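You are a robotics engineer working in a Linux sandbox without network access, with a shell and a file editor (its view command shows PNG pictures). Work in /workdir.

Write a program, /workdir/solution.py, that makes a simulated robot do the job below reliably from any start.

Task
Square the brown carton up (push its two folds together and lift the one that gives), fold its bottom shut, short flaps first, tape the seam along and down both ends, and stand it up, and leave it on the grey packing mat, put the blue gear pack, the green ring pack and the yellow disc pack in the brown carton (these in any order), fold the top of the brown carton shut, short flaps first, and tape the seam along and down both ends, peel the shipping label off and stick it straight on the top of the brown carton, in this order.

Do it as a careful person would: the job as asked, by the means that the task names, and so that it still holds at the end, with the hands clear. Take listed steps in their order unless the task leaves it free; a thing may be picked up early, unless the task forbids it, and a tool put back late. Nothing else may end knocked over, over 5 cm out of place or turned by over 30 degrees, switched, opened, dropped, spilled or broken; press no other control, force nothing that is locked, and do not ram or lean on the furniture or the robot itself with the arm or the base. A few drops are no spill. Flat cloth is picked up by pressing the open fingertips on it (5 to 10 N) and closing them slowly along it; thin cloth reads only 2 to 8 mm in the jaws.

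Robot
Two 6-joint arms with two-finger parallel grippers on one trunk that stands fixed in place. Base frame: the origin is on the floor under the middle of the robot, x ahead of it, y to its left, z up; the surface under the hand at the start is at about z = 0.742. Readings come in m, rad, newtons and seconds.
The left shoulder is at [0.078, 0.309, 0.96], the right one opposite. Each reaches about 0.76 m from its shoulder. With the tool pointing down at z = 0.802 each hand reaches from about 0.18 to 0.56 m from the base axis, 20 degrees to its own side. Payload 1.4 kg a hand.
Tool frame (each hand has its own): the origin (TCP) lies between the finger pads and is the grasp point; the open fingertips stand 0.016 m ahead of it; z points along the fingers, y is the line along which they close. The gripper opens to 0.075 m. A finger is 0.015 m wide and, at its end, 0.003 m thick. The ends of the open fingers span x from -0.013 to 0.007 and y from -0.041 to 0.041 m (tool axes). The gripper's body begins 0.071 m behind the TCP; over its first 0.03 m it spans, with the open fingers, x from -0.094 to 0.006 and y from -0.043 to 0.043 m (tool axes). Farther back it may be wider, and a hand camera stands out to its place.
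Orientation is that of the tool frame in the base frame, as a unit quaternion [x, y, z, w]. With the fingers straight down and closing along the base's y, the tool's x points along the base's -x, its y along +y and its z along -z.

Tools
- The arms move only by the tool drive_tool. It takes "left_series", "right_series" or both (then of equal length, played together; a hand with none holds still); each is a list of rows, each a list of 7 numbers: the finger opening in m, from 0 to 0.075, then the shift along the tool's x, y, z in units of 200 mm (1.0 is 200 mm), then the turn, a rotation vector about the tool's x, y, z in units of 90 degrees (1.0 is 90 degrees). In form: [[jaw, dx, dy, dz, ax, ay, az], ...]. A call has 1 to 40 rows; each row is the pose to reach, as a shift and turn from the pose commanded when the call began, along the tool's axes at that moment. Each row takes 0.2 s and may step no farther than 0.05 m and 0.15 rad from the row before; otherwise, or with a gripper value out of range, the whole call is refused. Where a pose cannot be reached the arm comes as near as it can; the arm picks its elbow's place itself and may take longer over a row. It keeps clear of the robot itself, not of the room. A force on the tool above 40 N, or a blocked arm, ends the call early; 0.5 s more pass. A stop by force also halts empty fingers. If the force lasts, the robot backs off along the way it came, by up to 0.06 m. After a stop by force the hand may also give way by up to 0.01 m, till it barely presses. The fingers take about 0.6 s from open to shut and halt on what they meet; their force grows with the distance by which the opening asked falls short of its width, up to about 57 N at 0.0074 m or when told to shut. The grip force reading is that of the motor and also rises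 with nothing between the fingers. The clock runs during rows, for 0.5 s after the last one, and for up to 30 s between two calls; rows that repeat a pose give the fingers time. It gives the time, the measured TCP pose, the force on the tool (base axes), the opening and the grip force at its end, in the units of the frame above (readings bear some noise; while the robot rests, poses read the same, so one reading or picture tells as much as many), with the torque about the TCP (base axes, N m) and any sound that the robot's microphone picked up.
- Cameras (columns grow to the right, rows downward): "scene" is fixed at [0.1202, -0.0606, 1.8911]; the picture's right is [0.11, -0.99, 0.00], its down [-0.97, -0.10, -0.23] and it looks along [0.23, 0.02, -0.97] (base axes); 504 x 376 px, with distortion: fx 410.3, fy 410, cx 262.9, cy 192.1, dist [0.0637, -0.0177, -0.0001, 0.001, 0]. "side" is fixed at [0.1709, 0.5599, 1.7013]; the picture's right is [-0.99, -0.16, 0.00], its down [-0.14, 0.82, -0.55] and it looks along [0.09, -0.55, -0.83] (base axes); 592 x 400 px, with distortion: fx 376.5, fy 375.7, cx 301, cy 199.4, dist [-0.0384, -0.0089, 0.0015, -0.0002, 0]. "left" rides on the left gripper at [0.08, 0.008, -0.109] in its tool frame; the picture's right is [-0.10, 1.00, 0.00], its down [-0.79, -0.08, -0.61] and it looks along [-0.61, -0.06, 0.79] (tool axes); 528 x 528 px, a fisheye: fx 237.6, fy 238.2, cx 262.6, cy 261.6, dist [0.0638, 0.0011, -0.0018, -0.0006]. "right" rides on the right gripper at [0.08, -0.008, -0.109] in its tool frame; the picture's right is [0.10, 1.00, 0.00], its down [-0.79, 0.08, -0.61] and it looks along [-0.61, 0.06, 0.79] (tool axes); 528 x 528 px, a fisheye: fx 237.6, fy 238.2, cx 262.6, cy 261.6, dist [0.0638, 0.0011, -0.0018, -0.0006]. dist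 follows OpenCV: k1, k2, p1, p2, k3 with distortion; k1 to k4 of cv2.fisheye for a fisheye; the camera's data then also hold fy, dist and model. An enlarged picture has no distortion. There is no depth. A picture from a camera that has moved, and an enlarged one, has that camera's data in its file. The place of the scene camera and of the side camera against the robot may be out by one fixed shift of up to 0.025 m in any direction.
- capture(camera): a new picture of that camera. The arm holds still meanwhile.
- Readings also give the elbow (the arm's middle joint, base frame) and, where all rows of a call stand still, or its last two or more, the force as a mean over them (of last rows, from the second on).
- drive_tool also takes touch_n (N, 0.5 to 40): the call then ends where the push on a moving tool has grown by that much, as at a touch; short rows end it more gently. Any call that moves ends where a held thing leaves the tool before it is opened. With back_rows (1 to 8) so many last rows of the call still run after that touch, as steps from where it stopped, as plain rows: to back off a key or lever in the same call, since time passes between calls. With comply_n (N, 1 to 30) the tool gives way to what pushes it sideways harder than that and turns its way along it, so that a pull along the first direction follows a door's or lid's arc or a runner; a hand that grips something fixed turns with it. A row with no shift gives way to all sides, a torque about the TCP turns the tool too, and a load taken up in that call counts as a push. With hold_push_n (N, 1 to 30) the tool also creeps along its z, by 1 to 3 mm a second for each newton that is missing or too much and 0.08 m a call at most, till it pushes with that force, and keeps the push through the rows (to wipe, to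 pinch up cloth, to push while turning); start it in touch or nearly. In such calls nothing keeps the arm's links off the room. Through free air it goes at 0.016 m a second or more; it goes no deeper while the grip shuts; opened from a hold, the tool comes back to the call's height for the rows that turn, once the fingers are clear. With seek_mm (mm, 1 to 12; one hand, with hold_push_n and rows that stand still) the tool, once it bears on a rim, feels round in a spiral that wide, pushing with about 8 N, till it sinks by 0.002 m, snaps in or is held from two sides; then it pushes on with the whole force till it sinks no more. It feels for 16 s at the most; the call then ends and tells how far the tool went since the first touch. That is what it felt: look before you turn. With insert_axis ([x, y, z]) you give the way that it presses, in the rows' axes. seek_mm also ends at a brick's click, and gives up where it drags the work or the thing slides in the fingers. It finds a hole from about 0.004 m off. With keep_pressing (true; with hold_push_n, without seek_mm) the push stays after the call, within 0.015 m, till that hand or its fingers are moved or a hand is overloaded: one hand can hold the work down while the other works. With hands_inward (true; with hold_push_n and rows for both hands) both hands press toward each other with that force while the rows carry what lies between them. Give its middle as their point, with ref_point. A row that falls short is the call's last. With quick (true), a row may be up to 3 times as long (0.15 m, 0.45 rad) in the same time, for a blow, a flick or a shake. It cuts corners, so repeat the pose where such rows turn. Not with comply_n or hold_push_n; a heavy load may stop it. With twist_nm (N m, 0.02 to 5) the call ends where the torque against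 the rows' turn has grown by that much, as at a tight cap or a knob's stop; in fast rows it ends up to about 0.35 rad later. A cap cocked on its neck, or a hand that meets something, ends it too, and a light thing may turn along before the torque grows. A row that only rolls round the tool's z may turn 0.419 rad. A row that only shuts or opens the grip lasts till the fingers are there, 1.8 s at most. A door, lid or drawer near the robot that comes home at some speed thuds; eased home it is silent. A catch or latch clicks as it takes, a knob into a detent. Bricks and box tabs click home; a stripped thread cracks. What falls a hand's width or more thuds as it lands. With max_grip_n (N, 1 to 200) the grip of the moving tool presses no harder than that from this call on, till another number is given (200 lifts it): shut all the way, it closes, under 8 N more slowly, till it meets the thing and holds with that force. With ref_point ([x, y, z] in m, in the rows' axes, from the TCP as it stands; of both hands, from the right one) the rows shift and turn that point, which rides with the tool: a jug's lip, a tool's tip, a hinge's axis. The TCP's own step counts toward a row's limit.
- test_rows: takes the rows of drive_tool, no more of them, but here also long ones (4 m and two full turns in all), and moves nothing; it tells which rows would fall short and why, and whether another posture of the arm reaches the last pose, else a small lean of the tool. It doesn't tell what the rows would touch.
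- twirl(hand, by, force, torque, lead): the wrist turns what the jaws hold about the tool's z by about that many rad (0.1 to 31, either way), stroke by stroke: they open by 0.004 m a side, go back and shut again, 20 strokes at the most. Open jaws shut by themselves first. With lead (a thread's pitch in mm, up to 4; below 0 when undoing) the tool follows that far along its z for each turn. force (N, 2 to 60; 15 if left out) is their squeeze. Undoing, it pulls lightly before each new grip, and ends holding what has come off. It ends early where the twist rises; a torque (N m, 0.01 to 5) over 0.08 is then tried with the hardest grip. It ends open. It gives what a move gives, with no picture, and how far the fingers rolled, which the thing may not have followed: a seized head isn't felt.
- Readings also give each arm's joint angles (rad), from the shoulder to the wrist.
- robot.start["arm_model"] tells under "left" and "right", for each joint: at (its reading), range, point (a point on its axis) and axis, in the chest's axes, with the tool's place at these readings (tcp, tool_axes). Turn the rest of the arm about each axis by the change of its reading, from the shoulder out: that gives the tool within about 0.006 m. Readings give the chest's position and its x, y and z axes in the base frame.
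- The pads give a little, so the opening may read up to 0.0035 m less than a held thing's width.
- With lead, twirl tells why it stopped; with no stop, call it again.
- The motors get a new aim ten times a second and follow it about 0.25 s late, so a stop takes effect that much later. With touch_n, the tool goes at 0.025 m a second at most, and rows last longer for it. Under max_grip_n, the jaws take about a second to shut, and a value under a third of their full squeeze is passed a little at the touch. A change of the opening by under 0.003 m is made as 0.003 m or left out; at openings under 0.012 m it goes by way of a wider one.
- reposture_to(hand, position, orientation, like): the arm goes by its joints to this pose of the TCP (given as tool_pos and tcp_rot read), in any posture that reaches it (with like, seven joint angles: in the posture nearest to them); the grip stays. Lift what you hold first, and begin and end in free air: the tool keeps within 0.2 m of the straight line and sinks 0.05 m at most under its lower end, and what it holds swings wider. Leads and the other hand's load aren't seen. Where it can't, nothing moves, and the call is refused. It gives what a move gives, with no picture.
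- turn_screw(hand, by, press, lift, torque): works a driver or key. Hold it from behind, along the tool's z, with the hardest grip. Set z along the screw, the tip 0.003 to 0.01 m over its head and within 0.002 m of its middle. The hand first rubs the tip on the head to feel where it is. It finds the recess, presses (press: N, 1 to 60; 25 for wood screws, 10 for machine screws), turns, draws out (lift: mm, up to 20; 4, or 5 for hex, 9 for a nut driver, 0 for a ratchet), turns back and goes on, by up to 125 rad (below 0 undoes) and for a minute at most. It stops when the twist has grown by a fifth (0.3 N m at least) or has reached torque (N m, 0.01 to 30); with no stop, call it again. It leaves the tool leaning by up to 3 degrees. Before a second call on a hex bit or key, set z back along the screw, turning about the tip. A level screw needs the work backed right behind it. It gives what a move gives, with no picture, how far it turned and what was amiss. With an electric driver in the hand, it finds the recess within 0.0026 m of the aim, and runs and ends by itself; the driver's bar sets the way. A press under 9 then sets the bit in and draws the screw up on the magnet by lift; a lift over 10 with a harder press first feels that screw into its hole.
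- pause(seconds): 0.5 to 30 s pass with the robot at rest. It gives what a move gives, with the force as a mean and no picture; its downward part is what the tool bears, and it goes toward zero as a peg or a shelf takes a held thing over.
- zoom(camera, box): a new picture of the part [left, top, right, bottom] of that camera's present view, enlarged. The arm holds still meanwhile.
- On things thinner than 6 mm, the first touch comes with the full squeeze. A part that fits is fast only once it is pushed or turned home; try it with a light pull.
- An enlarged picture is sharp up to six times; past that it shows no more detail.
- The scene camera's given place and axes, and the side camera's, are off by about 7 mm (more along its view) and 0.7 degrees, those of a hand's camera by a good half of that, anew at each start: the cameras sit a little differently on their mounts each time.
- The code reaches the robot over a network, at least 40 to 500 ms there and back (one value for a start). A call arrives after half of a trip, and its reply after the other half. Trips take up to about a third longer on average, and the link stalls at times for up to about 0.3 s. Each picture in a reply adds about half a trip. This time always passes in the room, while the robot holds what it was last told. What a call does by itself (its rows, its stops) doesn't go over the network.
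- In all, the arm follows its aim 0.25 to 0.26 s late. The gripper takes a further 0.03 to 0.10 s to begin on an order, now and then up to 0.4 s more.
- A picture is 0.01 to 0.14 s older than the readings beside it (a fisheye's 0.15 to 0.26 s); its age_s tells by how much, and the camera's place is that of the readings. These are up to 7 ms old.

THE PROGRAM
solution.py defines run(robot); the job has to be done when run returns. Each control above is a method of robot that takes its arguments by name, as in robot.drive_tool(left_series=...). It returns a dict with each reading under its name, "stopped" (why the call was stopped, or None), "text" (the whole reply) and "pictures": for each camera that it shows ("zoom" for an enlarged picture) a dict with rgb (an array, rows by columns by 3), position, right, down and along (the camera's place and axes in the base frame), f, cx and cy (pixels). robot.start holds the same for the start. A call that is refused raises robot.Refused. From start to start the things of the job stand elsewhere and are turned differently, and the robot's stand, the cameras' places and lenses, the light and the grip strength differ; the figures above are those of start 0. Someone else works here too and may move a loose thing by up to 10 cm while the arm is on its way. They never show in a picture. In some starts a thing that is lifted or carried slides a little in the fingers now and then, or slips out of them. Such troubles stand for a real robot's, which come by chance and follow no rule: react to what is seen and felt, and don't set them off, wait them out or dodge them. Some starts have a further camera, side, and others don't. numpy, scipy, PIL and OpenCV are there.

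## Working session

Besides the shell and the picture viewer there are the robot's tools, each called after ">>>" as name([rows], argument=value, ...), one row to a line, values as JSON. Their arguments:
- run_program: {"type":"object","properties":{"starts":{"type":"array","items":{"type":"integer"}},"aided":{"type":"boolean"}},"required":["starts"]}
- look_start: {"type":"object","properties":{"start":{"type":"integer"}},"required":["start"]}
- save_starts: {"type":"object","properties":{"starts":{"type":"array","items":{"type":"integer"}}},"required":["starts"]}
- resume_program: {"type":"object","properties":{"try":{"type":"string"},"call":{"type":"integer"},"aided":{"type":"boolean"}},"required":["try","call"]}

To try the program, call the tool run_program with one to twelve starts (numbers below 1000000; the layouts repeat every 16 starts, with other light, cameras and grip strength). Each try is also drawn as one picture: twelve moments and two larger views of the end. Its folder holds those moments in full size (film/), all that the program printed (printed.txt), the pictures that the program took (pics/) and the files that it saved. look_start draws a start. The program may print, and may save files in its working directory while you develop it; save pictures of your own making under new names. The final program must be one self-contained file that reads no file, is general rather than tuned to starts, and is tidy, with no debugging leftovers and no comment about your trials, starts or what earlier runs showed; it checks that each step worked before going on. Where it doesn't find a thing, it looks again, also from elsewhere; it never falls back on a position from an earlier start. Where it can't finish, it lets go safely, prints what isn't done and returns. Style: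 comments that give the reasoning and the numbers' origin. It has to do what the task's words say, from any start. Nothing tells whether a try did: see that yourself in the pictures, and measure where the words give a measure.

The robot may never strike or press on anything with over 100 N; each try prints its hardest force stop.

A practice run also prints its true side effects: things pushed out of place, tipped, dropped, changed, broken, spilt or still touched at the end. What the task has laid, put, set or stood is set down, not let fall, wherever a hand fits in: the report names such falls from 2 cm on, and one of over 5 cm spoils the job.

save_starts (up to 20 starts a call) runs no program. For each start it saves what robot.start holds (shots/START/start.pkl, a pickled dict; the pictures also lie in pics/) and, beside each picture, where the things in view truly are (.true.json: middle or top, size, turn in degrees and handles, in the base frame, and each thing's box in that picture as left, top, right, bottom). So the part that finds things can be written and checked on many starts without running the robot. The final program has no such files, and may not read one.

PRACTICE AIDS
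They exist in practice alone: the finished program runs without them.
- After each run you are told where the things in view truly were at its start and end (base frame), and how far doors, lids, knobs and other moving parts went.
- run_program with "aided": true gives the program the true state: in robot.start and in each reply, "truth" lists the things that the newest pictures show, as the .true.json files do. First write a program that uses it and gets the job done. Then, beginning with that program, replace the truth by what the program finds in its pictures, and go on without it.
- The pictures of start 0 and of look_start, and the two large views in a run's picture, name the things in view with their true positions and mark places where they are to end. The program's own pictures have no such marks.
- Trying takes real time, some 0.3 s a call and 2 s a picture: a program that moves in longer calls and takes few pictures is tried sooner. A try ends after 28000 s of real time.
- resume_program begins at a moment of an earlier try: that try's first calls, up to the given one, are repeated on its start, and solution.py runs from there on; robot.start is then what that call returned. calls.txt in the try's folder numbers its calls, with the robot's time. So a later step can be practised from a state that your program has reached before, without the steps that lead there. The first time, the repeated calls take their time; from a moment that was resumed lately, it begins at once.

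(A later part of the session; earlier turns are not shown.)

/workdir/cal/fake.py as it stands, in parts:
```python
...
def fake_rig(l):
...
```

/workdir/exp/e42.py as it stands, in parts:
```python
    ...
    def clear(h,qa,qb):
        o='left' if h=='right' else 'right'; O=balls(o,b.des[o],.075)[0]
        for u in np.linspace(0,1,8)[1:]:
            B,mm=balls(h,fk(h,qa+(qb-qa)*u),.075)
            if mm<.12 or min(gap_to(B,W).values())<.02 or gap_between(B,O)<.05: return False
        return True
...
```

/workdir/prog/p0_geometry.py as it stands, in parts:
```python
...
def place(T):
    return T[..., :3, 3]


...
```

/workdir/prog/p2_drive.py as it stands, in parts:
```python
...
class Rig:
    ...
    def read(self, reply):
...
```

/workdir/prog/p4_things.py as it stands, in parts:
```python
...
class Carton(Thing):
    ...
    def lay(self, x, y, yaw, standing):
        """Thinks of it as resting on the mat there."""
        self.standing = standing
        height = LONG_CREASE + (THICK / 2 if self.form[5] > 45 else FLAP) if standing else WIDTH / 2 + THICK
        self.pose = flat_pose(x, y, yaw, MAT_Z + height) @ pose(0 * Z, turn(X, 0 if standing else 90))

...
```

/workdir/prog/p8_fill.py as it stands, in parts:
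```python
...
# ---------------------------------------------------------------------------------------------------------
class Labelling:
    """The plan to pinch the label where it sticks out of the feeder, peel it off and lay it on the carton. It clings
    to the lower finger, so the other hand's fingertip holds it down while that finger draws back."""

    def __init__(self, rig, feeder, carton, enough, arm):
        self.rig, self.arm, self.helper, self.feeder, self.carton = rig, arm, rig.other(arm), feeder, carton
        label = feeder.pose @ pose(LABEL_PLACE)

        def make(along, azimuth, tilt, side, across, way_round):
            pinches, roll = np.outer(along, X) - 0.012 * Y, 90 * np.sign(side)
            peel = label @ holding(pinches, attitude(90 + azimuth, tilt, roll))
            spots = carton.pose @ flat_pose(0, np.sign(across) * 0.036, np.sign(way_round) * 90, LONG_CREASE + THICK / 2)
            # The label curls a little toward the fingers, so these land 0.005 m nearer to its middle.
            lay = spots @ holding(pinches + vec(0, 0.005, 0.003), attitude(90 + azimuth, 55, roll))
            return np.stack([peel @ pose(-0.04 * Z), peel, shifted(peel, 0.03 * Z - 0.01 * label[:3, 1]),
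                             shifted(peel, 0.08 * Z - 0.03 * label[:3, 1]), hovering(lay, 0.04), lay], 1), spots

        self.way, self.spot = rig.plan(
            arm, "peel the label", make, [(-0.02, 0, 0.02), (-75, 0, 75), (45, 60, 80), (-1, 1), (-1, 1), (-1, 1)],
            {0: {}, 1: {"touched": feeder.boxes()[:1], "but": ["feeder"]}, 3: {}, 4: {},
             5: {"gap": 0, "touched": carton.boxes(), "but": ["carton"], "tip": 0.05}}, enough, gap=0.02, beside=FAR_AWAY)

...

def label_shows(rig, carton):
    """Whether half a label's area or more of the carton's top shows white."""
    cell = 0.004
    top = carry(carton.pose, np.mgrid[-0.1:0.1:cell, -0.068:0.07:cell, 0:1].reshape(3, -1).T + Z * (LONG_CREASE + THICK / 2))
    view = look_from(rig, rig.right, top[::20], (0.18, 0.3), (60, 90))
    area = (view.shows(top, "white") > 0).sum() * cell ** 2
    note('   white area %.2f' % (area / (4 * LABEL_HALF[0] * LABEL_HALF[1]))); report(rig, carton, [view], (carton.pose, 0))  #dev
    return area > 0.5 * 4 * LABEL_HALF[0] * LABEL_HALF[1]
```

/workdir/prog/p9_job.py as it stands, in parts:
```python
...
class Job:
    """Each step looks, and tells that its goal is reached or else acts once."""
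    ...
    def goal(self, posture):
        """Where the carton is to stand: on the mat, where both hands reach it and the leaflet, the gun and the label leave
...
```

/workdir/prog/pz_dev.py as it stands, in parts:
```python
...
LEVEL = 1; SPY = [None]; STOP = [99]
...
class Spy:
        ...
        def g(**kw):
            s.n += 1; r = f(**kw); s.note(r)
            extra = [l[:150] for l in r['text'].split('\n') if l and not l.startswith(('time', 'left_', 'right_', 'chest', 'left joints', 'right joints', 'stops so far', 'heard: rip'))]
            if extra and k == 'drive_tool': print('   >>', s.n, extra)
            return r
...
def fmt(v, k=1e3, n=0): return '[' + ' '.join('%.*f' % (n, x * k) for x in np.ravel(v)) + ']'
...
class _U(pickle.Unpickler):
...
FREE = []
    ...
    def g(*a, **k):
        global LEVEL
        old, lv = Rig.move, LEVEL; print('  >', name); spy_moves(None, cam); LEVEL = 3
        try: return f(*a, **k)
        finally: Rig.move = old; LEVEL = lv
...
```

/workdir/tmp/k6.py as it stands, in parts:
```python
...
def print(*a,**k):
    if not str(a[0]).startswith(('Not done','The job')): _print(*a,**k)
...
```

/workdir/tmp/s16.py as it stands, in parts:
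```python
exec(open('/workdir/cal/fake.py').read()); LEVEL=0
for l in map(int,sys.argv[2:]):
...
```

>>> run_program(starts=[82,88,90,94,95,62,63,54], aided=true)

```text
start 82: the program ran to its end; ended at 242 s after 107 calls; force stops 0; side effects: none; picture: runs/109_start82/film.png
truly, at the start (base frame, m): brown carton middle [0.45, -0.28, 0.744], turned -101.0 degrees; grey packing mat top [0.385, -0.3, 0.742], turned -90.0 degrees; blue gear pack middle [0.442, -0.063, 0.755], turned -12.0 degrees; brown carton inside top [0.406, -0.272, 0.82], turned -101.0 degrees; green ring pack middle [0.429, 0.231, 0.755], turned 88.0 degrees; yellow disc pack middle [0.406, 0.057, 0.754], turned 133.0 degrees; shipping label middle [0.552, -0.006, 0.815], turned -116.0 degrees; brown carton left bottom flap middle [0.373, -0.23, 0.75], turned to 0.0 degrees (shut 90.0, open 0.0); brown carton front bottom flap middle [0.363, -0.263, 0.744], turned to 0.0 degrees (shut 90.0, open 0.0); brown carton left wall middle [0.457, -0.246, 0.75], turned to 2.0 degrees (shut 90.0, open 0.0); brown carton back bottom flap middle [0.334, -0.41, 0.753], turned to 0.0 degrees (shut 90.0, open 0.0); brown carton back wall middle [0.421, -0.427, 0.753], turned to 178.0 degrees (shut 90.0, open 0.0); brown carton right bottom flap middle [0.331, -0.446, 0.746], turned to -0.0 degrees (shut 90.0, open 0.0); brown carton left top flap middle [0.54, -0.262, 0.75], turned to 0.0 degrees (shut 90.0, open 0.0); brown carton front top flap middle [0.537, -0.297, 0.744], turned to 0.0 degrees (shut 90.0, open 0.0); brown carton right wall middle [0.415, -0.462, 0.746], turned to 2.0 degrees (shut 90.0, open 0.0)
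truly, at the end (base frame, m): brown carton middle [0.362, -0.211, 0.868], turned -84.0 degrees; grey packing mat top [0.385, -0.3, 0.742], turned -90.0 degrees; blue gear pack middle [0.273, 0.103, 0.754], turned -90.0 degrees; brown carton inside top [0.438, -0.203, 0.913], turned -84.0 degrees; green ring pack middle [0.429, 0.231, 0.755], turned 88.0 degrees; yellow disc pack middle [0.406, 0.057, 0.754], turned 133.0 degrees; shipping label middle [0.552, -0.006, 0.815], turned -116.0 degrees; brown carton left bottom flap middle [0.426, -0.095, 0.953], turned to 0.0 degrees (shut 90.0, open 0.0); brown carton front bottom flap middle [0.362, -0.211, 0.957], turned to 0.0 degrees (shut 90.0, open 0.0); brown carton right bottom flap middle [0.45, -0.317, 0.953], turned to -0.0 degrees (shut 90.0, open 0.0); brown carton left wall middle [0.426, -0.095, 0.868], turned to 87.5 degrees (shut 90.0, open 0.0); brown carton back bottom flap middle [0.514, -0.201, 0.957], turned to 0.9 degrees (shut 90.0, open 0.0); brown carton right wall middle [0.45, -0.317, 0.868], turned to 87.5 degrees (shut 90.0, open 0.0); brown carton back wall middle [0.515, -0.201, 0.868], turned to 92.5 degrees (shut 90.0, open 0.0); brown carton left top flap middle [0.426, -0.095, 0.784], turned to 0.0 degrees (shut 90.0, open 0.0); brown carton front top flap middle [0.362, -0.211, 0.78], turned to 0.7 degrees (shut 90.0, open 0.0)
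truly, parts that move: brown carton left bottom flap turns from 90 (shut) to 0 (open) degrees: 0 at the start, 0 to 0 on the way, 0 at the end; brown carton front bottom flap turns from 90 (shut) to 0 (open) degrees: 0 at the start, -0.1 to 0 on the way, 0 at the end; brown carton left wall turns from 90 (shut) to 0 (open) degrees: 2 at the start, 2 to 87.6 on the way, 87.5 at the end; brown carton back bottom flap turns from 90 (shut) to 0 (open) degrees: 0 at the start, -21.4 to 10 on the way, 0.9 at the end; brown carton back wall turns from 90 (shut) to 0 (open) degrees: 178 at the start, 45 to 178 on the way, 92.5 at the end; brown carton right bottom flap turns from 90 (shut) to 0 (open) degrees: -0 at the start, -0 to -0 on the way, -0 at the end; brown carton left top flap turns from 90 (shut) to 0 (open) degrees: 0 at the start, 0 to 0 on the way, 0 at the end; brown carton front top flap turns from 90 (shut) to 0 (open) degrees: 0 at the start, 0 to 0.7 on the way, 0.7 at the end
107 END real 335 cpu 16

start 88: the program ran to its end; ended at 158 s after 43 calls; force stops 0; side effects: none; picture: runs/109_start88/film.png
truly, at the start (base frame, m): brown carton middle [0.385, -0.125, 0.744], turned -90.0 degrees; grey packing mat top [0.385, -0.2, 0.742], turned -90.0 degrees; blue gear pack middle [0.391, 0.185, 0.754], turned 66.0 degrees; brown carton inside top [0.34, -0.125, 0.82], turned -90.0 degrees; green ring pack middle [0.282, 0.074, 0.755], turned 126.0 degrees; yellow disc pack middle [0.48, 0.23, 0.754], turned 78.0 degrees; shipping label middle [0.481, 0.11, 0.815], turned -90.0 degrees; brown carton back wall middle [0.385, -0.275, 0.753], turned to 178.0 degrees (shut 90.0, open 0.0); brown carton back bottom flap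 middle [0.296, -0.275, 0.753], turned to 0.0 degrees (shut 90.0, open 0.0); brown carton front bottom flap middle [0.296, -0.125, 0.744], turned to 0.0 degrees (shut 90.0, open 0.0); brown carton left wall middle [0.385, -0.09, 0.75], turned to 2.0 degrees (shut 90.0, open 0.0); brown carton left bottom flap middle [0.3, -0.09, 0.75], turned to 0.0 degrees (shut 90.0, open 0.0); brown carton right wall middle [0.385, -0.31, 0.746], turned to 2.0 degrees (shut 90.0, open 0.0); brown carton right bottom flap middle [0.3, -0.31, 0.746], turned to -0.0 degrees (shut 90.0, open 0.0); brown carton back top flap middle [0.474, -0.275, 0.753], turned to 0.0 degrees (shut 90.0, open 0.0); brown carton front top flap middle [0.474, -0.125, 0.744], turned to 0.0 degrees (shut 90.0, open 0.0)
truly, at the end (base frame, m): brown carton middle [0.385, -0.125, 0.744], turned -90.0 degrees; grey packing mat top [0.385, -0.2, 0.742], turned -90.0 degrees; blue gear pack middle [0.391, 0.185, 0.754], turned 66.0 degrees; brown carton inside top [0.34, -0.125, 0.82], turned -90.0 degrees; green ring pack middle [0.282, 0.074, 0.755], turned 126.0 degrees; yellow disc pack middle [0.48, 0.23, 0.754], turned 78.0 degrees; shipping label middle [0.481, 0.11, 0.815], turned -90.0 degrees; red tape gun middle [0.369, -0.541, 0.769], turned 10.0 degrees; brown carton right bottom flap middle [0.3, -0.31, 0.746], turned to -0.0 degrees (shut 90.0, open 0.0); brown carton back bottom flap middle [0.296, -0.275, 0.753], turned to 0.0 degrees (shut 90.0, open 0.0); brown carton right wall middle [0.385, -0.31, 0.746], turned to 2.0 degrees (shut 90.0, open 0.0); brown carton back wall middle [0.385, -0.275, 0.753], turned to 178.0 degrees (shut 90.0, open 0.0); brown carton right top flap middle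 [0.47, -0.31, 0.746], turned to -0.0 degrees (shut 90.0, open 0.0); brown carton back top flap middle [0.474, -0.275, 0.753], turned to 0.0 degrees (shut 90.0, open 0.0)
truly, parts that move: brown carton back wall turns from 90 (shut) to 0 (open) degrees: 178 at the start, 178 to 178 on the way, 178 at the end; brown carton back bottom flap turns from 90 (shut) to 0 (open) degrees: 0 at the start, 0 to 0 on the way, 0 at the end; brown carton front bottom flap turns from 90 (shut) to 0 (open) degrees: 0 at the start, 0 to 0 on the way, 0 at the end; brown carton left wall turns from 90 (shut) to 0 (open) degrees: 2 at the start, 2 to 2 on the way, 2 at the end; brown carton left bottom flap turns from 90 (shut) to 0 (open) degrees: 0 at the start, 0 to 0 on the way, 0 at the end; brown carton right wall turns from 90 (shut) to 0 (open) degrees: 2 at the start, 2 to 2 on the way, 2 at the end; brown carton right bottom flap turns from 90 (shut) to 0 (open) degrees: -0 at the start, -0 to -0 on the way, -0 at the end; brown carton back top flap turns from 90 (shut) to 0 (open) degrees: 0 at the start, 0 to 0 on the way, 0 at the end
27 'slide the flat carton into reach': the right hand has no room to lift the fold.
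33 'slide the flat carton into reach': the right hand has no room to lift the fold.
38 'slide the flat carton into reach': the right hand has no room to lift the fold.
43 'slide the flat carton into reach': the right hand has no room to lift the fold.
43 END  last):
  File "solution.py", line 3109, in run
    STOP[0]=5; spied('square_up',None); job.work(); job.look()
                                        ~~~~~~~~^^
  File "solution.py", line 2909, in work
    while self.count < len(steps) and self.achieve(*steps[self.count]):
                                      ~~~~~~~~~~~~^^^^^^^^^^^^^^^^^^^^
  File "solution.py", line 2904, in achieve
    back_off(self.rig)
    ~~~~~~~~^^^^^^^^^^
  File "solution.py", line 3094, in g
    if n[0] > troubles: raise Enough('troubles')
                        ^^^^^^^^^^^^^^^^^^^^^^^^
<run_path>.Enough: troubles

43 END real 426 cpu 267

start 90: the program ran to its end; ended at 94 s after 43 calls; force stops 0; side effects: pk label is still touched; picture: runs/109_start90/film.png
truly, at the start (base frame, m): brown carton middle [0.504, -0.13, 0.744], turned -92.0 degrees; grey packing mat top [0.485, -0.15, 0.742], turned -90.0 degrees; blue gear pack middle [0.482, 0.146, 0.754], turned -116.0 degrees; brown carton inside top [0.46, -0.128, 0.82], turned -92.0 degrees; green ring pack middle [0.344, 0.148, 0.755], turned -24.0 degrees; yellow disc pack middle [0.433, 0.242, 0.754], turned -89.0 degrees; shipping label middle [0.655, 0.084, 0.815], turned -103.0 degrees; brown carton front bottom flap middle [0.416, -0.127, 0.744], turned to 0.0 degrees (shut 90.0, open 0.0); brown carton left bottom flap middle [0.421, -0.092, 0.75], turned to 0.0 degrees (shut 90.0, open 0.0); brown carton back bottom flap middle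 [0.409, -0.276, 0.753], turned to 0.0 degrees (shut 90.0, open 0.0); brown carton right bottom flap middle [0.412, -0.312, 0.746], turned to -0.0 degrees (shut 90.0, open 0.0); brown carton left wall middle [0.506, -0.095, 0.75], turned to 2.0 degrees (shut 90.0, open 0.0); brown carton back wall middle [0.498, -0.28, 0.753], turned to 178.0 degrees (shut 90.0, open 0.0); brown carton right wall middle [0.497, -0.315, 0.746], turned to 2.0 degrees (shut 90.0, open 0.0); brown carton front top flap middle [0.593, -0.134, 0.744], turned to 0.0 degrees (shut 90.0, open 0.0); brown carton left top flap middle [0.591, -0.099, 0.75], turned to 0.0 degrees (shut 90.0, open 0.0)
truly, at the end (base frame, m): brown carton middle [0.504, -0.13, 0.744], turned -92.0 degrees; grey packing mat top [0.485, -0.15, 0.742], turned -90.0 degrees; blue gear pack middle [0.482, 0.146, 0.754], turned -116.0 degrees; brown carton inside top [0.46, -0.128, 0.82], turned -92.0 degrees; green ring pack middle [0.344, 0.148, 0.755], turned -24.0 degrees; yellow disc pack middle [0.433, 0.242, 0.754], turned -89.0 degrees; shipping label middle [0.472, -0.169, 0.881], turned -175.0 degrees; brown carton left wall middle [0.506, -0.095, 0.75], turned to 2.0 degrees (shut 90.0, open 0.0); brown carton left bottom flap middle [0.421, -0.092, 0.75], turned to 0.0 degrees (shut 90.0, open 0.0); brown carton front bottom flap middle [0.416, -0.127, 0.744], turned to 0.0 degrees (shut 90.0, open 0.0); brown carton left top flap middle [0.591, -0.099, 0.75], turned to 0.0 degrees (shut 90.0, open 0.0); brown carton front top flap middle [0.593, -0.134, 0.744], turned to 0.0 degrees (shut 90.0, open 0.0); brown carton back wall middle [0.498, -0.28, 0.753], turned to 178.0 degrees (shut 90.0, open 0.0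); brown carton back bottom flap middle [0.409, -0.276, 0.753], turned to 0.0 degrees (shut 90.0, open 0.0); brown carton right wall middle [0.497, -0.315, 0.746], turned to 2.0 degrees (shut 90.0, open 0.0); brown carton right bottom flap middle [0.412, -0.312, 0.746], turned to -0.0 degrees (shut 90.0, open 0.0)
truly, parts that move: brown carton front bottom flap turns from 90 (shut) to 0 (open) degrees: 0 at the start, 0 to 0 on the way, 0 at the end; brown carton left bottom flap turns from 90 (shut) to 0 (open) degrees: 0 at the start, 0 to 0 on the way, 0 at the end; brown carton back bottom flap turns from 90 (shut) to 0 (open) degrees: 0 at the start, 0 to 0 on the way, 0 at the end; brown carton right bottom flap turns from 90 (shut) to 0 (open) degrees: -0 at the start, -0 to -0 on the way, -0 at the end; brown carton left wall turns from 90 (shut) to 0 (open) degrees: 2 at the start, 2 to 2 on the way, 2 at the end; brown carton back wall turns from 90 (shut) to 0 (open) degrees: 178 at the start, 178 to 178 on the way, 178 at the end; brown carton right wall turns from 90 (shut) to 0 (open) degrees: 2 at the start, 2 to 2 on the way, 2 at the end; brown carton front top flap turns from 90 (shut) to 0 (open) degrees: 0 at the start, 0 to 0 on the way, 0 at the end
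43 END {'name': 'shipping label', 'centre': [0.472, -0.169, 0.881], 'size': [0.072, 0.046, 0.0], 'yaw': -175.0, 'tilt': 37, 'foot_top_z': [0.867, 0.895]} [471 -144 899]
43 END real 132 cpu 10

start 94: the program ran to its end; ended at 94 s after 43 calls; force stops 0; side effects: none; picture: runs/109_start94/film.png
truly, at the start (base frame, m): brown carton middle [0.341, -0.294, 0.744], turned -84.0 degrees; grey packing mat top [0.385, -0.3, 0.742], turned -90.0 degrees; blue gear pack middle [0.426, 0.098, 0.754], turned -161.0 degrees; brown carton inside top [0.296, -0.298, 0.82], turned -84.0 degrees; green ring pack middle [0.241, -0.043, 0.755], turned -4.0 degrees; yellow disc pack middle [0.315, 0.092, 0.754], turned 27.0 degrees; shipping label middle [0.527, -0.027, 0.815], turned -61.0 degrees; brown carton left bottom flap middle [0.253, -0.267, 0.75], turned to 0.0 degrees (shut 90.0, open 0.0); brown carton front bottom flap middle [0.252, -0.303, 0.744], turned to 0.0 degrees (shut 90.0, open 0.0); brown carton left wall middle [0.337, -0.259, 0.75], turned to 2.0 degrees (shut 90.0, open 0.0); brown carton left top flap middle [0.422, -0.25, 0.75], turned to 0.0 degrees (shut 90.0, open 0.0); brown carton front top flap middle [0.429, -0.285, 0.744], turned to 0.0 degrees (shut 90.0, open 0.0); brown carton back bottom flap middle [0.267, -0.452, 0.753], turned to 0.0 degrees (shut 90.0, open 0.0); brown carton back wall middle [0.356, -0.443, 0.753], turned to 178.0 degrees (shut 90.0, open 0.0); brown carton right bottom flap middle [0.275, -0.486, 0.746], turned to -0.0 degrees (shut 90.0, open 0.0); brown carton right wall middle [0.359, -0.478, 0.746], turned to 2.0 degrees (shut 90.0, open 0.0)
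truly, at the end (base frame, m): brown carton middle [0.341, -0.294, 0.744], turned -84.0 degrees; grey packing mat top [0.385, -0.3, 0.742], turned -90.0 degrees; blue gear pack middle [0.426, 0.098, 0.754], turned -161.0 degrees; brown carton inside top [0.296, -0.298, 0.82], turned -84.0 degrees; green ring pack middle [0.241, -0.043, 0.755], turned -4.0 degrees; yellow disc pack middle [0.315, 0.092, 0.754], turned 27.0 degrees; shipping label middle [0.528, -0.027, 0.815], turned -62.0 degrees; brown carton left top flap middle [0.422, -0.25, 0.75], turned to 0.0 degrees (shut 90.0, open 0.0); brown carton front top flap middle [0.429, -0.285, 0.744], turned to 0.0 degrees (shut 90.0, open 0.0); brown carton left wall middle [0.337, -0.259, 0.75], turned to 2.0 degrees (shut 90.0, open 0.0); brown carton back top flap middle [0.444, -0.434, 0.753], turned to 0.0 degrees (shut 90.0, open 0.0); brown carton left bottom flap middle [0.253, -0.267, 0.75], turned to 0.0 degrees (shut 90.0, open 0.0); label feeder middle [0.58, 0.002, 0.777], turned -61.0 degrees; brown carton front bottom flap middle [0.252, -0.303, 0.744], turned to 0.0 degrees (shut 90.0, open 0.0); brown carton back wall middle [0.356, -0.443, 0.753], turned to 178.0 degrees (shut 90.0, open 0.0); brown carton right top flap middle [0.444, -0.469, 0.746], turned to -0.0 degrees (shut 90.0, open 0.0)
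truly, parts that move: brown carton left bottom flap turns from 90 (shut) to 0 (open) degrees: 0 at the start, 0 to 0 on the way, 0 at the end; brown carton front bottom flap turns from 90 (shut) to 0 (open) degrees: 0 at the start, 0 to 0 on the way, 0 at the end; brown carton left wall turns from 90 (shut) to 0 (open) degrees: 2 at the start, 2 to 2 on the way, 2 at the end; brown carton left top flap turns from 90 (shut) to 0 (open) degrees: 0 at the start, 0 to 0 on the way, 0 at the end; brown carton front top flap turns from 90 (shut) to 0 (open) degrees: 0 at the start, 0 to 0 on the way, 0 at the end; brown carton back bottom flap turns from 90 (shut) to 0 (open) degrees: 0 at the start, 0 to 0 on the way, 0 at the end; brown carton back wall turns from 90 (shut) to 0 (open) degrees: 178 at the start, 178 to 178 on the way, 178 at the end; brown carton right bottom flap turns from 90 (shut) to 0 (open) degrees: -0 at the start, -0 to -0 on the way, -0 at the end
43 END {'name': 'shipping label', 'centre': [0.528, -0.027, 0.815], 'size': [0.072, 0.046, 0.0], 'yaw': -62.0, 'tilt': 0, 'foot_top_z': [0.815, 0.816]} [470 -230 896]
43 END real 131 cpu 11

start 95: the program ran to its end; ended at 99 s after 42 calls; force stops 0; side effects: none; picture: runs/109_start95/film.png
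truly, at the start (base frame, m): brown carton middle [0.423, -0.194, 0.744], turned -117.0 degrees; grey packing mat top [0.385, -0.25, 0.742], turned -90.0 degrees; blue gear pack middle [0.421, 0.026, 0.754], turned -21.0 degrees; brown carton inside top [0.383, -0.174, 0.82], turned -117.0 degrees; green ring pack middle [0.493, 0.206, 0.755], turned 77.0 degrees; yellow disc pack middle [0.277, 0.13, 0.754], turned 139.0 degrees; shipping label middle [0.585, -0.022, 0.815], turned -65.0 degrees; brown carton back bottom flap middle [0.276, -0.288, 0.753], turned to 0.0 degrees (shut 90.0, open 0.0); brown carton front bottom flap middle [0.344, -0.154, 0.744], turned to 0.0 degrees (shut 90.0, open 0.0); brown carton back wall middle [0.356, -0.328, 0.753], turned to 178.0 degrees (shut 90.0, open 0.0); brown carton left bottom flap middle [0.363, -0.124, 0.75], turned to 0.0 degrees (shut 90.0, open 0.0); brown carton right bottom flap middle [0.264, -0.321, 0.746], turned to -0.0 degrees (shut 90.0, open 0.0); brown carton left wall middle [0.439, -0.163, 0.75], turned to 2.0 degrees (shut 90.0, open 0.0); brown carton right wall middle [0.34, -0.359, 0.746], turned to 2.0 degrees (shut 90.0, open 0.0); brown carton back top flap middle [0.435, -0.368, 0.753], turned to 0.0 degrees (shut 90.0, open 0.0); brown carton front top flap middle [0.503, -0.234, 0.744], turned to 0.0 degrees (shut 90.0, open 0.0)
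truly, at the end (base frame, m): grey packing mat top [0.385, -0.25, 0.742], turned -90.0 degrees; blue gear pack middle [0.421, 0.026, 0.754], turned -21.0 degrees; brown carton inside top [0.383, -0.174, 0.82], turned -117.0 degrees; green ring pack middle [0.493, 0.206, 0.755], turned 77.0 degrees; yellow disc pack middle [0.277, 0.13, 0.754], turned 139.0 degrees; shipping label middle [0.584, -0.022, 0.811], turned -63.0 degrees; brown carton left wall middle [0.439, -0.163, 0.75], turned to 2.0 degrees (shut 90.0, open 0.0); brown carton left bottom flap middle [0.363, -0.124, 0.75], turned to 0.0 degrees (shut 90.0, open 0.0); brown carton front bottom flap middle [0.344, -0.154, 0.744], turned to 0.0 degrees (shut 90.0, open 0.0); brown carton left top flap middle [0.515, -0.201, 0.75], turned to 0.0 degrees (shut 90.0, open 0.0); brown carton front top flap middle [0.503, -0.234, 0.744], turned to 0.0 degrees (shut 90.0, open 0.0); brown carton back wall middle [0.356, -0.328, 0.753], turned to 178.0 degrees (shut 90.0, open 0.0); brown carton back bottom flap middle [0.276, -0.288, 0.753], turned to 0.0 degrees (shut 90.0, open 0.0); brown carton back top flap middle [0.435, -0.368, 0.753], turned to 0.0 degrees (shut 90.0, open 0.0); brown carton right wall middle [0.34, -0.359, 0.746], turned to 2.0 degrees (shut 90.0, open 0.0); brown carton right bottom flap middle [0.264, -0.321, 0.746], turned to -0.0 degrees (shut 90.0, open 0.0)
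truly, parts that move: brown carton back bottom flap turns from 90 (shut) to 0 (open) degrees: 0 at the start, 0 to 0 on the way, 0 at the end; brown carton front bottom flap turns from 90 (shut) to 0 (open) degrees: 0 at the start, 0 to 0 on the way, 0 at the end; brown carton back wall turns from 90 (shut) to 0 (open) degrees: 178 at the start, 178 to 178 on the way, 178 at the end; brown carton left bottom flap turns from 90 (shut) to 0 (open) degrees: 0 at the start, 0 to 0 on the way, 0 at the end; brown carton right bottom flap turns from 90 (shut) to 0 (open) degrees: -0 at the start, -0 to -0 on the way, -0 at the end; brown carton left wall turns from 90 (shut) to 0 (open) degrees: 2 at the start, 2 to 2 on the way, 2 at the end; brown carton right wall turns from 90 (shut) to 0 (open) degrees: 2 at the start, 2 to 2 on the way, 2 at the end; brown carton back top flap turns from 90 (shut) to 0 (open) degrees: 0 at the start, 0 to 0 on the way, 0 at the end
42 END {'name': 'shipping label', 'centre': [0.584, -0.022, 0.811], 'size': [0.072, 0.046, 0.0], 'yaw': -63.0, 'tilt': 73, 'foot_top_z': [0.784, 0.838]} [401 -184 898]
42 END real 130 cpu 10

start 62: the program ran to its end; ended at 167 s after 80 calls; force stops 0; side effects: none; picture: runs/109_start62/film.png
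truly, at the start (base frame, m): brown carton middle [0.341, -0.294, 0.744], turned -84.0 degrees; grey packing mat top [0.385, -0.3, 0.742], turned -90.0 degrees; blue gear pack middle [0.426, 0.098, 0.754], turned -161.0 degrees; brown carton inside top [0.296, -0.298, 0.82], turned -84.0 degrees; green ring pack middle [0.241, -0.043, 0.755], turned -4.0 degrees; yellow disc pack middle [0.315, 0.092, 0.754], turned 27.0 degrees; shipping label middle [0.527, -0.027, 0.815], turned -61.0 degrees; brown carton left bottom flap middle [0.253, -0.267, 0.75], turned to 0.0 degrees (shut 90.0, open 0.0); brown carton left wall middle [0.337, -0.259, 0.75], turned to 2.0 degrees (shut 90.0, open 0.0); brown carton front bottom flap middle [0.252, -0.303, 0.744], turned to 0.0 degrees (shut 90.0, open 0.0); brown carton left top flap middle [0.422, -0.25, 0.75], turned to 0.0 degrees (shut 90.0, open 0.0); brown carton front top flap middle [0.429, -0.285, 0.744], turned to 0.0 degrees (shut 90.0, open 0.0); brown carton back bottom flap middle [0.267, -0.452, 0.753], turned to 0.0 degrees (shut 90.0, open 0.0); brown carton back wall middle [0.356, -0.443, 0.753], turned to 178.0 degrees (shut 90.0, open 0.0); brown carton back top flap middle [0.444, -0.434, 0.753], turned to 0.0 degrees (shut 90.0, open 0.0); red tape gun middle [0.369, -0.641, 0.769], turned 10.0 degrees
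truly, at the end (base frame, m): brown carton middle [0.351, -0.204, 0.868], turned -84.0 degrees; grey packing mat top [0.385, -0.3, 0.742], turned -90.0 degrees; blue gear pack middle [0.426, 0.098, 0.754], turned -161.0 degrees; brown carton inside top [0.428, -0.197, 0.913], turned -84.0 degrees; green ring pack middle [0.241, -0.043, 0.755], turned -4.0 degrees; yellow disc pack middle [0.315, 0.092, 0.754], turned 27.0 degrees; shipping label middle [0.527, -0.027, 0.815], turned -61.0 degrees; brown carton front bottom flap middle [0.352, -0.204, 0.957], turned to 0.1 degrees (shut 90.0, open 0.0); brown carton left bottom flap middle [0.417, -0.095, 0.953], turned to 0.1 degrees (shut 90.0, open 0.0); brown carton back bottom flap middle [0.504, -0.208, 0.957], turned to 1.1 degrees (shut 90.0, open 0.0); brown carton right bottom flap middle [0.439, -0.317, 0.953], turned to 0.0 degrees (shut 90.0, open 0.0); brown carton left wall middle [0.417, -0.095, 0.868], turned to 82.6 degrees (shut 90.0, open 0.0); brown carton back wall middle [0.505, -0.208, 0.868], turned to 97.4 degrees (shut 90.0, open 0.0); brown carton right wall middle [0.439, -0.317, 0.868], turned to 82.6 degrees (shut 90.0, open 0.0); brown carton front top flap middle [0.352, -0.204, 0.78], turned to 0.6 degrees (shut 90.0, open 0.0); brown carton left top flap middle [0.417, -0.095, 0.784], turned to 0.0 degrees (shut 90.0, open 0.0)
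truly, parts that move: brown carton left bottom flap turns from 90 (shut) to 0 (open) degrees: 0 at the start, 0 to 0.1 on the way, 0.1 at the end; brown carton left wall turns from 90 (shut) to 0 (open) degrees: 2 at the start, 2 to 135 on the way, 82.6 at the end; brown carton front bottom flap turns from 90 (shut) to 0 (open) degrees: 0 at the start, -0.1 to 0.1 on the way, 0.1 at the end; brown carton left top flap turns from 90 (shut) to 0 (open) degrees: 0 at the start, 0 to 0 on the way, 0 at the end; brown carton front top flap turns from 90 (shut) to 0 (open) degrees: 0 at the start, 0 to 0.6 on the way, 0.6 at the end; brown carton back bottom flap turns from 90 (shut) to 0 (open) degrees: 0 at the start, -17.1 to 7.4 on the way, 1.1 at the end; brown carton back wall turns from 90 (shut) to 0 (open) degrees: 178 at the start, 45 to 178 on the way, 97.4 at the end; brown carton back top flap turns from 90 (shut) to 0 (open) degrees: 0 at the start, 0 to 1.6 on the way, 1.5 at the end
80 END real 244 cpu 14

start 63: the program ran to its end; ended at 211 s after 99 calls; force stops 0; side effects: none; picture: runs/109_start63/film.png
truly, at the start (base frame, m): brown carton middle [0.423, -0.194, 0.744], turned -117.0 degrees; grey packing mat top [0.385, -0.25, 0.742], turned -90.0 degrees; blue gear pack middle [0.421, 0.026, 0.754], turned -21.0 degrees; brown carton inside top [0.383, -0.174, 0.82], turned -117.0 degrees; green ring pack middle [0.493, 0.206, 0.755], turned 77.0 degrees; yellow disc pack middle [0.277, 0.13, 0.754], turned 139.0 degrees; shipping label middle [0.585, -0.022, 0.815], turned -65.0 degrees; brown carton front bottom flap middle [0.344, -0.154, 0.744], turned to 0.0 degrees (shut 90.0, open 0.0); brown carton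 back bottom flap middle [0.276, -0.288, 0.753], turned to 0.0 degrees (shut 90.0, open 0.0); brown carton left bottom flap middle [0.363, -0.124, 0.75], turned to 0.0 degrees (shut 90.0, open 0.0); brown carton back wall middle [0.356, -0.328, 0.753], turned to 178.0 degrees (shut 90.0, open 0.0); brown carton left wall middle [0.439, -0.163, 0.75], turned to 2.0 degrees (shut 90.0, open 0.0); brown carton right bottom flap middle [0.264, -0.321, 0.746], turned to -0.0 degrees (shut 90.0, open 0.0); brown carton front top flap middle [0.503, -0.234, 0.744], turned to 0.0 degrees (shut 90.0, open 0.0); brown carton back top flap middle [0.435, -0.368, 0.753], turned to 0.0 degrees (shut 90.0, open 0.0); brown carton left top flap middle [0.515, -0.201, 0.75], turned to 0.0 degrees (shut 90.0, open 0.0)
truly, at the end (base frame, m): brown carton middle [0.354, -0.171, 0.868], turned -83.0 degrees; grey packing mat top [0.385, -0.25, 0.742], turned -90.0 degrees; blue gear pack middle [0.504, 0.051, 0.754], turned -24.0 degrees; brown carton inside top [0.43, -0.161, 0.913], turned -83.0 degrees; green ring pack middle [0.493, 0.206, 0.755], turned 77.0 degrees; yellow disc pack middle [0.277, 0.13, 0.754], turned 139.0 degrees; shipping label middle [0.585, -0.022, 0.815], turned -65.0 degrees; brown carton back bottom flap middle [0.507, -0.163, 0.957], turned to 0.6 degrees (shut 90.0, open 0.0); brown carton right bottom flap middle [0.444, -0.278, 0.953], turned to -0.0 degrees (shut 90.0, open 0.0); brown carton front bottom flap middle [0.354, -0.171, 0.957], turned to 0.2 degrees (shut 90.0, open 0.0); brown carton left bottom flap middle [0.418, -0.056, 0.953], turned to 0.1 degrees (shut 90.0, open 0.0); brown carton back wall middle [0.508, -0.163, 0.868],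 turned to 94.3 degrees (shut 90.0, open 0.0); brown carton right wall middle [0.445, -0.278, 0.868], turned to 85.7 degrees (shut 90.0, open 0.0); brown carton left wall middle [0.418, -0.056, 0.868], turned to 85.7 degrees (shut 90.0, open 0.0); brown carton back top flap middle [0.507, -0.163, 0.78], turned to 0.7 degrees (shut 90.0, open 0.0); brown carton right top flap middle [0.444, -0.278, 0.784], turned to -0.0 degrees (shut 90.0, open 0.0)
truly, parts that move: brown carton front bottom flap turns from 90 (shut) to 0 (open) degrees: 0 at the start, -0.1 to 0.2 on the way, 0.2 at the end; brown carton back bottom flap turns from 90 (shut) to 0 (open) degrees: 0 at the start, -18.8 to 11.1 on the way, 0.6 at the end; brown carton left bottom flap turns from 90 (shut) to 0 (open) degrees: 0 at the start, 0 to 0.1 on the way, 0.1 at the end; brown carton back wall turns from 90 (shut) to 0 (open) degrees: 178 at the start, 45 to 178 on the way, 94.3 at the end; brown carton left wall turns from 90 (shut) to 0 (open) degrees: 2 at the start, 2 to 135.1 on the way, 85.7 at the end; brown carton right bottom flap turns from 90 (shut) to 0 (open) degrees: -0 at the start, -0 to -0 on the way, -0 at the end; brown carton front top flap turns from 90 (shut) to 0 (open) degrees: 0 at the start, 0 to 0.2 on the way, 0.2 at the end; brown carton back top flap turns from 90 (shut) to 0 (open) degrees: 0 at the start, 0 to 5.2 on the way, 0.7 at the end
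99 END real 303 cpu 15

start 54: the program ran to its end; ended at 197 s after 93 calls; force stops 0; side effects: none; picture: runs/109_start54/film.png
truly, at the start (base frame, m): brown carton middle [0.386, -0.222, 0.744], turned -172.0 degrees; grey packing mat top [0.385, -0.25, 0.742], turned -90.0 degrees; blue gear pack middle [0.365, 0.194, 0.754], turned -23.0 degrees; brown carton inside top [0.38, -0.178, 0.82], turned -172.0 degrees; green ring pack middle [0.233, 0.035, 0.755], turned -68.0 degrees; yellow disc pack middle [0.452, 0.069, 0.754], turned 3.0 degrees; shipping label middle [0.55, 0.064, 0.815], turned -101.0 degrees; brown carton back wall middle [0.237, -0.242, 0.753], turned to 178.0 degrees (shut 90.0, open 0.0); brown carton left wall middle [0.42, -0.217, 0.75], turned to 2.0 degrees (shut 90.0, open 0.0); brown carton back bottom flap middle [0.225, -0.154, 0.753], turned to 0.0 degrees (shut 90.0, open 0.0); brown carton back top flap middle [0.249, -0.33, 0.753], turned to 0.0 degrees (shut 90.0, open 0.0); brown carton front bottom flap middle [0.374, -0.134, 0.744], turned to 0.0 degrees (shut 90.0, open 0.0); brown carton front top flap middle [0.397, -0.31, 0.744], turned to 0.0 degrees (shut 90.0, open 0.0); brown carton left bottom flap middle [0.409, -0.133, 0.75], turned to 0.0 degrees (shut 90.0, open 0.0); brown carton left top flap middle [0.432, -0.302, 0.75], turned to 0.0 degrees (shut 90.0, open 0.0); green test sieve middle [0.415, 0.845, 0.756], turned -93.0 degrees
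truly, at the end (base frame, m): brown carton middle [0.352, -0.168, 0.868], turned -83.0 degrees; grey packing mat top [0.385, -0.25, 0.742], turned -90.0 degrees; blue gear pack middle [0.365, 0.194, 0.754], turned -23.0 degrees; brown carton inside top [0.428, -0.159, 0.913], turned -83.0 degrees; green ring pack middle [0.233, 0.035, 0.755], turned -68.0 degrees; yellow disc pack middle [0.452, 0.069, 0.754], turned 3.0 degrees; shipping label middle [0.55, 0.064, 0.815], turned -101.0 degrees; brown carton front bottom flap middle [0.352, -0.168, 0.957], turned to 0.0 degrees (shut 90.0, open 0.0); brown carton right bottom flap middle [0.442, -0.279, 0.953], turned to -0.0 degrees (shut 90.0, open 0.0); brown carton left bottom flap middle [0.416, -0.057, 0.953], turned to 0.2 degrees (shut 90.0, open 0.0); brown carton back bottom flap middle [0.506, -0.167, 0.957], turned to -0.1 degrees (shut 90.0, open 0.0); brown carton right wall middle [0.442, -0.279, 0.868], turned to 83.5 degrees (shut 90.0, open 0.0); brown carton left wall middle [0.416, -0.057, 0.868], turned to 83.5 degrees (shut 90.0, open 0.0); brown carton back wall middle [0.506, -0.167, 0.868], turned to 96.5 degrees (shut 90.0, open 0.0); brown carton front top flap middle [0.352, -0.168, 0.78], turned to 0.3 degrees (shut 90.0, open 0.0); brown carton right top flap middle [0.442, -0.279, 0.784], turned to 0.0 degrees (shut 90.0, open 0.0)
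truly, parts that move: brown carton back wall turns from 90 (shut) to 0 (open) degrees: 178 at the start, 45 to 178 on the way, 96.5 at the end; brown carton left wall turns from 90 (shut) to 0 (open) degrees: 2 at the start, 2 to 135 on the way, 83.5 at the end; brown carton back bottom flap turns from 90 (shut) to 0 (open) degrees: 0 at the start, -17.9 to 10.7 on the way, -0.1 at the end; brown carton back top flap turns from 90 (shut) to 0 (open) degrees: 0 at the start, 0 to 5.6 on the way, 0.8 at the end; brown carton front bottom flap turns from 90 (shut) to 0 (open) degrees: 0 at the start, -0.1 to 0.1 on the way, 0 at the end; brown carton front top flap turns from 90 (shut) to 0 (open) degrees: 0 at the start, 0 to 0.3 on the way, 0.3 at the end; brown carton left bottom flap turns from 90 (shut) to 0 (open) degrees: 0 at the start, 0 to 0.2 on the way, 0.2 at the end; brown carton left top flap turns from 90 (shut) to 0 (open) degrees: 0 at the start, 0 to 0 on the way, 0 at the end
93 END real 293 cpu 13
```

```bash
cd /workdir && head -12 runs/109_start88/log.txt | cut -c1-200; grep -c . runs/109_start88/log.txt; sed -n '/> Labelling/,$p' runs/109_start90/log.txt | cut -c1-150 | head -24; grep -h "saw.*feeder" runs/109_start9*/log.txt | cut -c1-100; grep -h "plan\| m " runs/109_start82/log.txt | cut -c1-120 | head -20
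cat > tmp/s17.py <<'E'
exec(open('/workdir/cal/fake.py').read()); LEVEL=0
import re
src=open('/workdir/prog/p8_fill.py').read(); exec(src[src.index('class Labelling'):src.index('def label_shows')].replace('(-75, 0, 75)','(-30, 0, 30)').replace('gap=0.02,','gap=0.025,'))
for l in map(int,sys.argv[1:]):
    rig=fake_rig(l); job=Job(rig.robot); job.rig=rig; job.carton,job.gun,job.feeder=rig.things[:3]; rig.things=rig.things[:3]; c=job.carton; c.form[:]=90; g=job.goal('upright'); o=[]
    for dy in (0,.025,.05,.075):
        c.lay(g[0,3],g[1,3]-dy,-85.5,True); FREE.clear()
        for arm in rig.arms: Labelling(rig,job.feeder,c,-99,arm)
        o.append(fmt([f for f,_ in FREE],1,2))
    print(l,fmt(place(g)[:2]),*o,flush=True)
E
(python3 tmp/s17.py 14 0 1 2 3 4 5 6 > tmp/o1.txt & python3 tmp/s17.py 15 7 8 9 10 12 13 > tmp/o2.txt; wait; cat tmp/o1.txt tmp/o2.txt)
```

```text
   found carton 0.98 gun 0.63 feeder 0.93 green pack 1.00 blue pack 0.98 yellow pack 0.83
  saw 27 carton 0.98 [382 -185 822] yaw -89.4 [2 0 0 -0 -0 0 0 -0 -0] moved [0 0 0] [0.0 0.0 0.0]
      err [0.1 0.2 1.1] -0.1 bbf=0 fbf=0 lbf=0 rbf=-0 btf=0 ftf=0 ltf=0 rtf=-0 bw=178 lw=2 rw=2
== find the things at call 27, t 40, real 64
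== make room at call 27, t 40, real 64
   plan r lift the fold 0.15 [-9 139 35] 1:gun8#55=2
   plan r lift the fold -0.06 [-18 136 35] 1:gun8#55=-1
   plan r lift the fold -0.07 [-25 135 35] 1:gun8#55=-1
   plan r lift the fold 0.11 [-34 135 35] 1:gun0#55=2
   plan r lift the fold -0.07 [-24 135 35] 1:gun8#55=-1
   plan r lift the fold -0.07 [-25 131 35] 1:gun8#55=-1
   plan r lift the fold 0.05 [-27 137 35] 1:gun8#55=1
126
  > Labelling.peel
       F [-3 2 -0] gap 0.0750
    m 32 r[275 -473 1017][2 -1 2]F[0 0 0] 
       F [0 0 1] gap 0.0195
    m 33 l[613 94 837][1 0 0]F[0 0 0] 
  saw 34 feeder 0.69 [721 69 777] yaw -103.0 [] moved [-0 0 -1] [-0.1 0.1 0.2]
       F [-5 1 2] gap 0.0195
    m 35 l[643 85 814][-3 -1 -3]F[0 0 0] 
       F [-3 0 1] gap 0.0195
    m 36 l[646 86 816][-2 -1 -2]F[0 0 0] 
       F [-3 1 1] gap 0.0002
    m 37 l[649 86 822][1 -1 4]F[0 0 0] 
   label gap 0.0002
       F [4 0 -2] gap 0.0002
    m 38 l[637 87 844][0 -1 -2]F[0 0 0] 
       F [4 -1 -1] gap 0.0002
    m 39 l[619 93 897][2 0 0]F[0 0 0] 
END {'name': 'shipping label', 'centre': [0.472, -0.169, 0.881], 'size': [0.072, 0.046, 0.0], 'yaw': -175.0, 'tilt': 37, 'foot_top_z': [0.867, 0.895]}
END real 132 cpu 10
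  saw 31 feeder 0.64 [721 69 778] yaw -103.2 [] moved [-1 -0 0] [-0.3 -0.1 -0.4]
  saw 34 feeder 0.69 [721 69 777] yaw -103.0 [] moved [-0 0 -1] [-0.1 0.1 0.2]
  saw 30 feeder 0.60 [587 -1 779] yaw -61.3 [] moved [-0 2 1] [-0.4 0.8 -0.2]
  saw 33 feeder 0.74 [586 -4 779] yaw -61.2 [] moved [-1 -3 0] [0.3 -0.6 0.1]
  saw 30 feeder 0.62 [639 5 778] yaw -65.6 [] moved [-1 3 1] [-0.2 0.1 0.6]
  saw 33 feeder 0.71 [639 5 778] yaw -66.1 [] moved [0 0 -0] [0.2 -0.1 -0.4]
   plan l pin the carton 0.51 [-16 68 39 -81] 0:crossbar#59=10 1:crossbar#69=10 2:T0#12=3
   plan r lift the fold 1.00 [-21 129 44]
    m 70 r[328 -518 768][-3 4 -2]F[0 0 0] 
    m 71 l[306 -204 772][-1 3 -3]F[0 0 0] 
    m 74 l[309 -208 751][-1 0 1]F[0 0 0] 
    m 75 l[310 -209 752][-1 -1 2]F[0 0 0] 
    m 76 l[311 -207 749][-1 -0 0]F[0 0 0] 
    m 77 l[312 -207 749][0 0 -0]F[0 0 0] 
    m 78 l[326 -215 752][-1 -3 3]F[0 0 0] 
    m 79 l[326 -215 749][-1 -3 0]F[2 -1 -8] 
    m 80 r[332 -518 746][-0 1 1]F[0 0 0] 
    m 81 r[333 -520 746][1 1 1]F[0 0 0] 
    m 82 r[333 -521 745][1 -0 2]F[0 0 0] 
    m 83 r[331 -519 744][0 1 1]F[0 0 0] 
    m 84 r[348 -494 806][0 -22 -4]F[0 0 1] 
    m 85 r[397 -277 834][-11 -0 9]F[1 3 -4] 
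    m 88 r[369 -406 862][1 -1 1]F[0 0 0] 
    m 89 l[306 -207 774][-1 -0 -1]F[0 0 0] r[360 -435 862][1 -2 1]F[0 0 0] 
14 [440 -210] [-0.46 0.59] [-0.41 0.82] [0.05 0.90] [0.50 0.90]
0 [440 -165] [0.90 0.90] [0.90 0.90] [0.90 0.90] [0.90 0.90]
1 [440 -210] [0.90 0.90] [0.90 0.90] [0.90 0.90] [0.90 0.90]
2 [440 -210] [0.90 0.90] [0.90 0.90] [0.90 0.90] [0.90 0.90]
3 [440 -165] [0.90 0.90] [0.90 0.90] [0.90 0.90] [0.90 0.90]
4 [510 -165] [0.82 0.90] [0.82 0.89] [0.90 0.90] [0.90 0.90]
5 [460 -260] [0.62 0.90] [0.90 0.90] [0.90 0.90] [0.80 0.90]
6 [440 -165] [0.90 0.90] [0.90 0.90] [0.90 0.90] [0.90 0.90]
15 [440 -165] [0.22 -0.18] [0.14 -0.19] [0.01 0.65] [-0.04 0.89]
7 [510 -210] [0.79 0.89] [0.75 0.90] [0.68 0.90] [0.26 0.90]
8 [440 -165] [0.90 0.90] [0.90 0.90] [0.90 0.90] [0.90 0.90]
9 [440 -165] [0.90 0.90] [0.90 0.90] [0.90 0.90] [0.90 0.90]
10 [440 -165] [0.90 0.89] [0.90 0.90] [0.90 0.90] [0.90 0.90]
12 [440 -165] [0.90 0.90] [0.90 0.90] [0.90 0.90] [0.90 0.90]
13 [440 -165] [0.90 0.90] [0.90 0.90] [0.90 0.90] [0.90 0.90]
```

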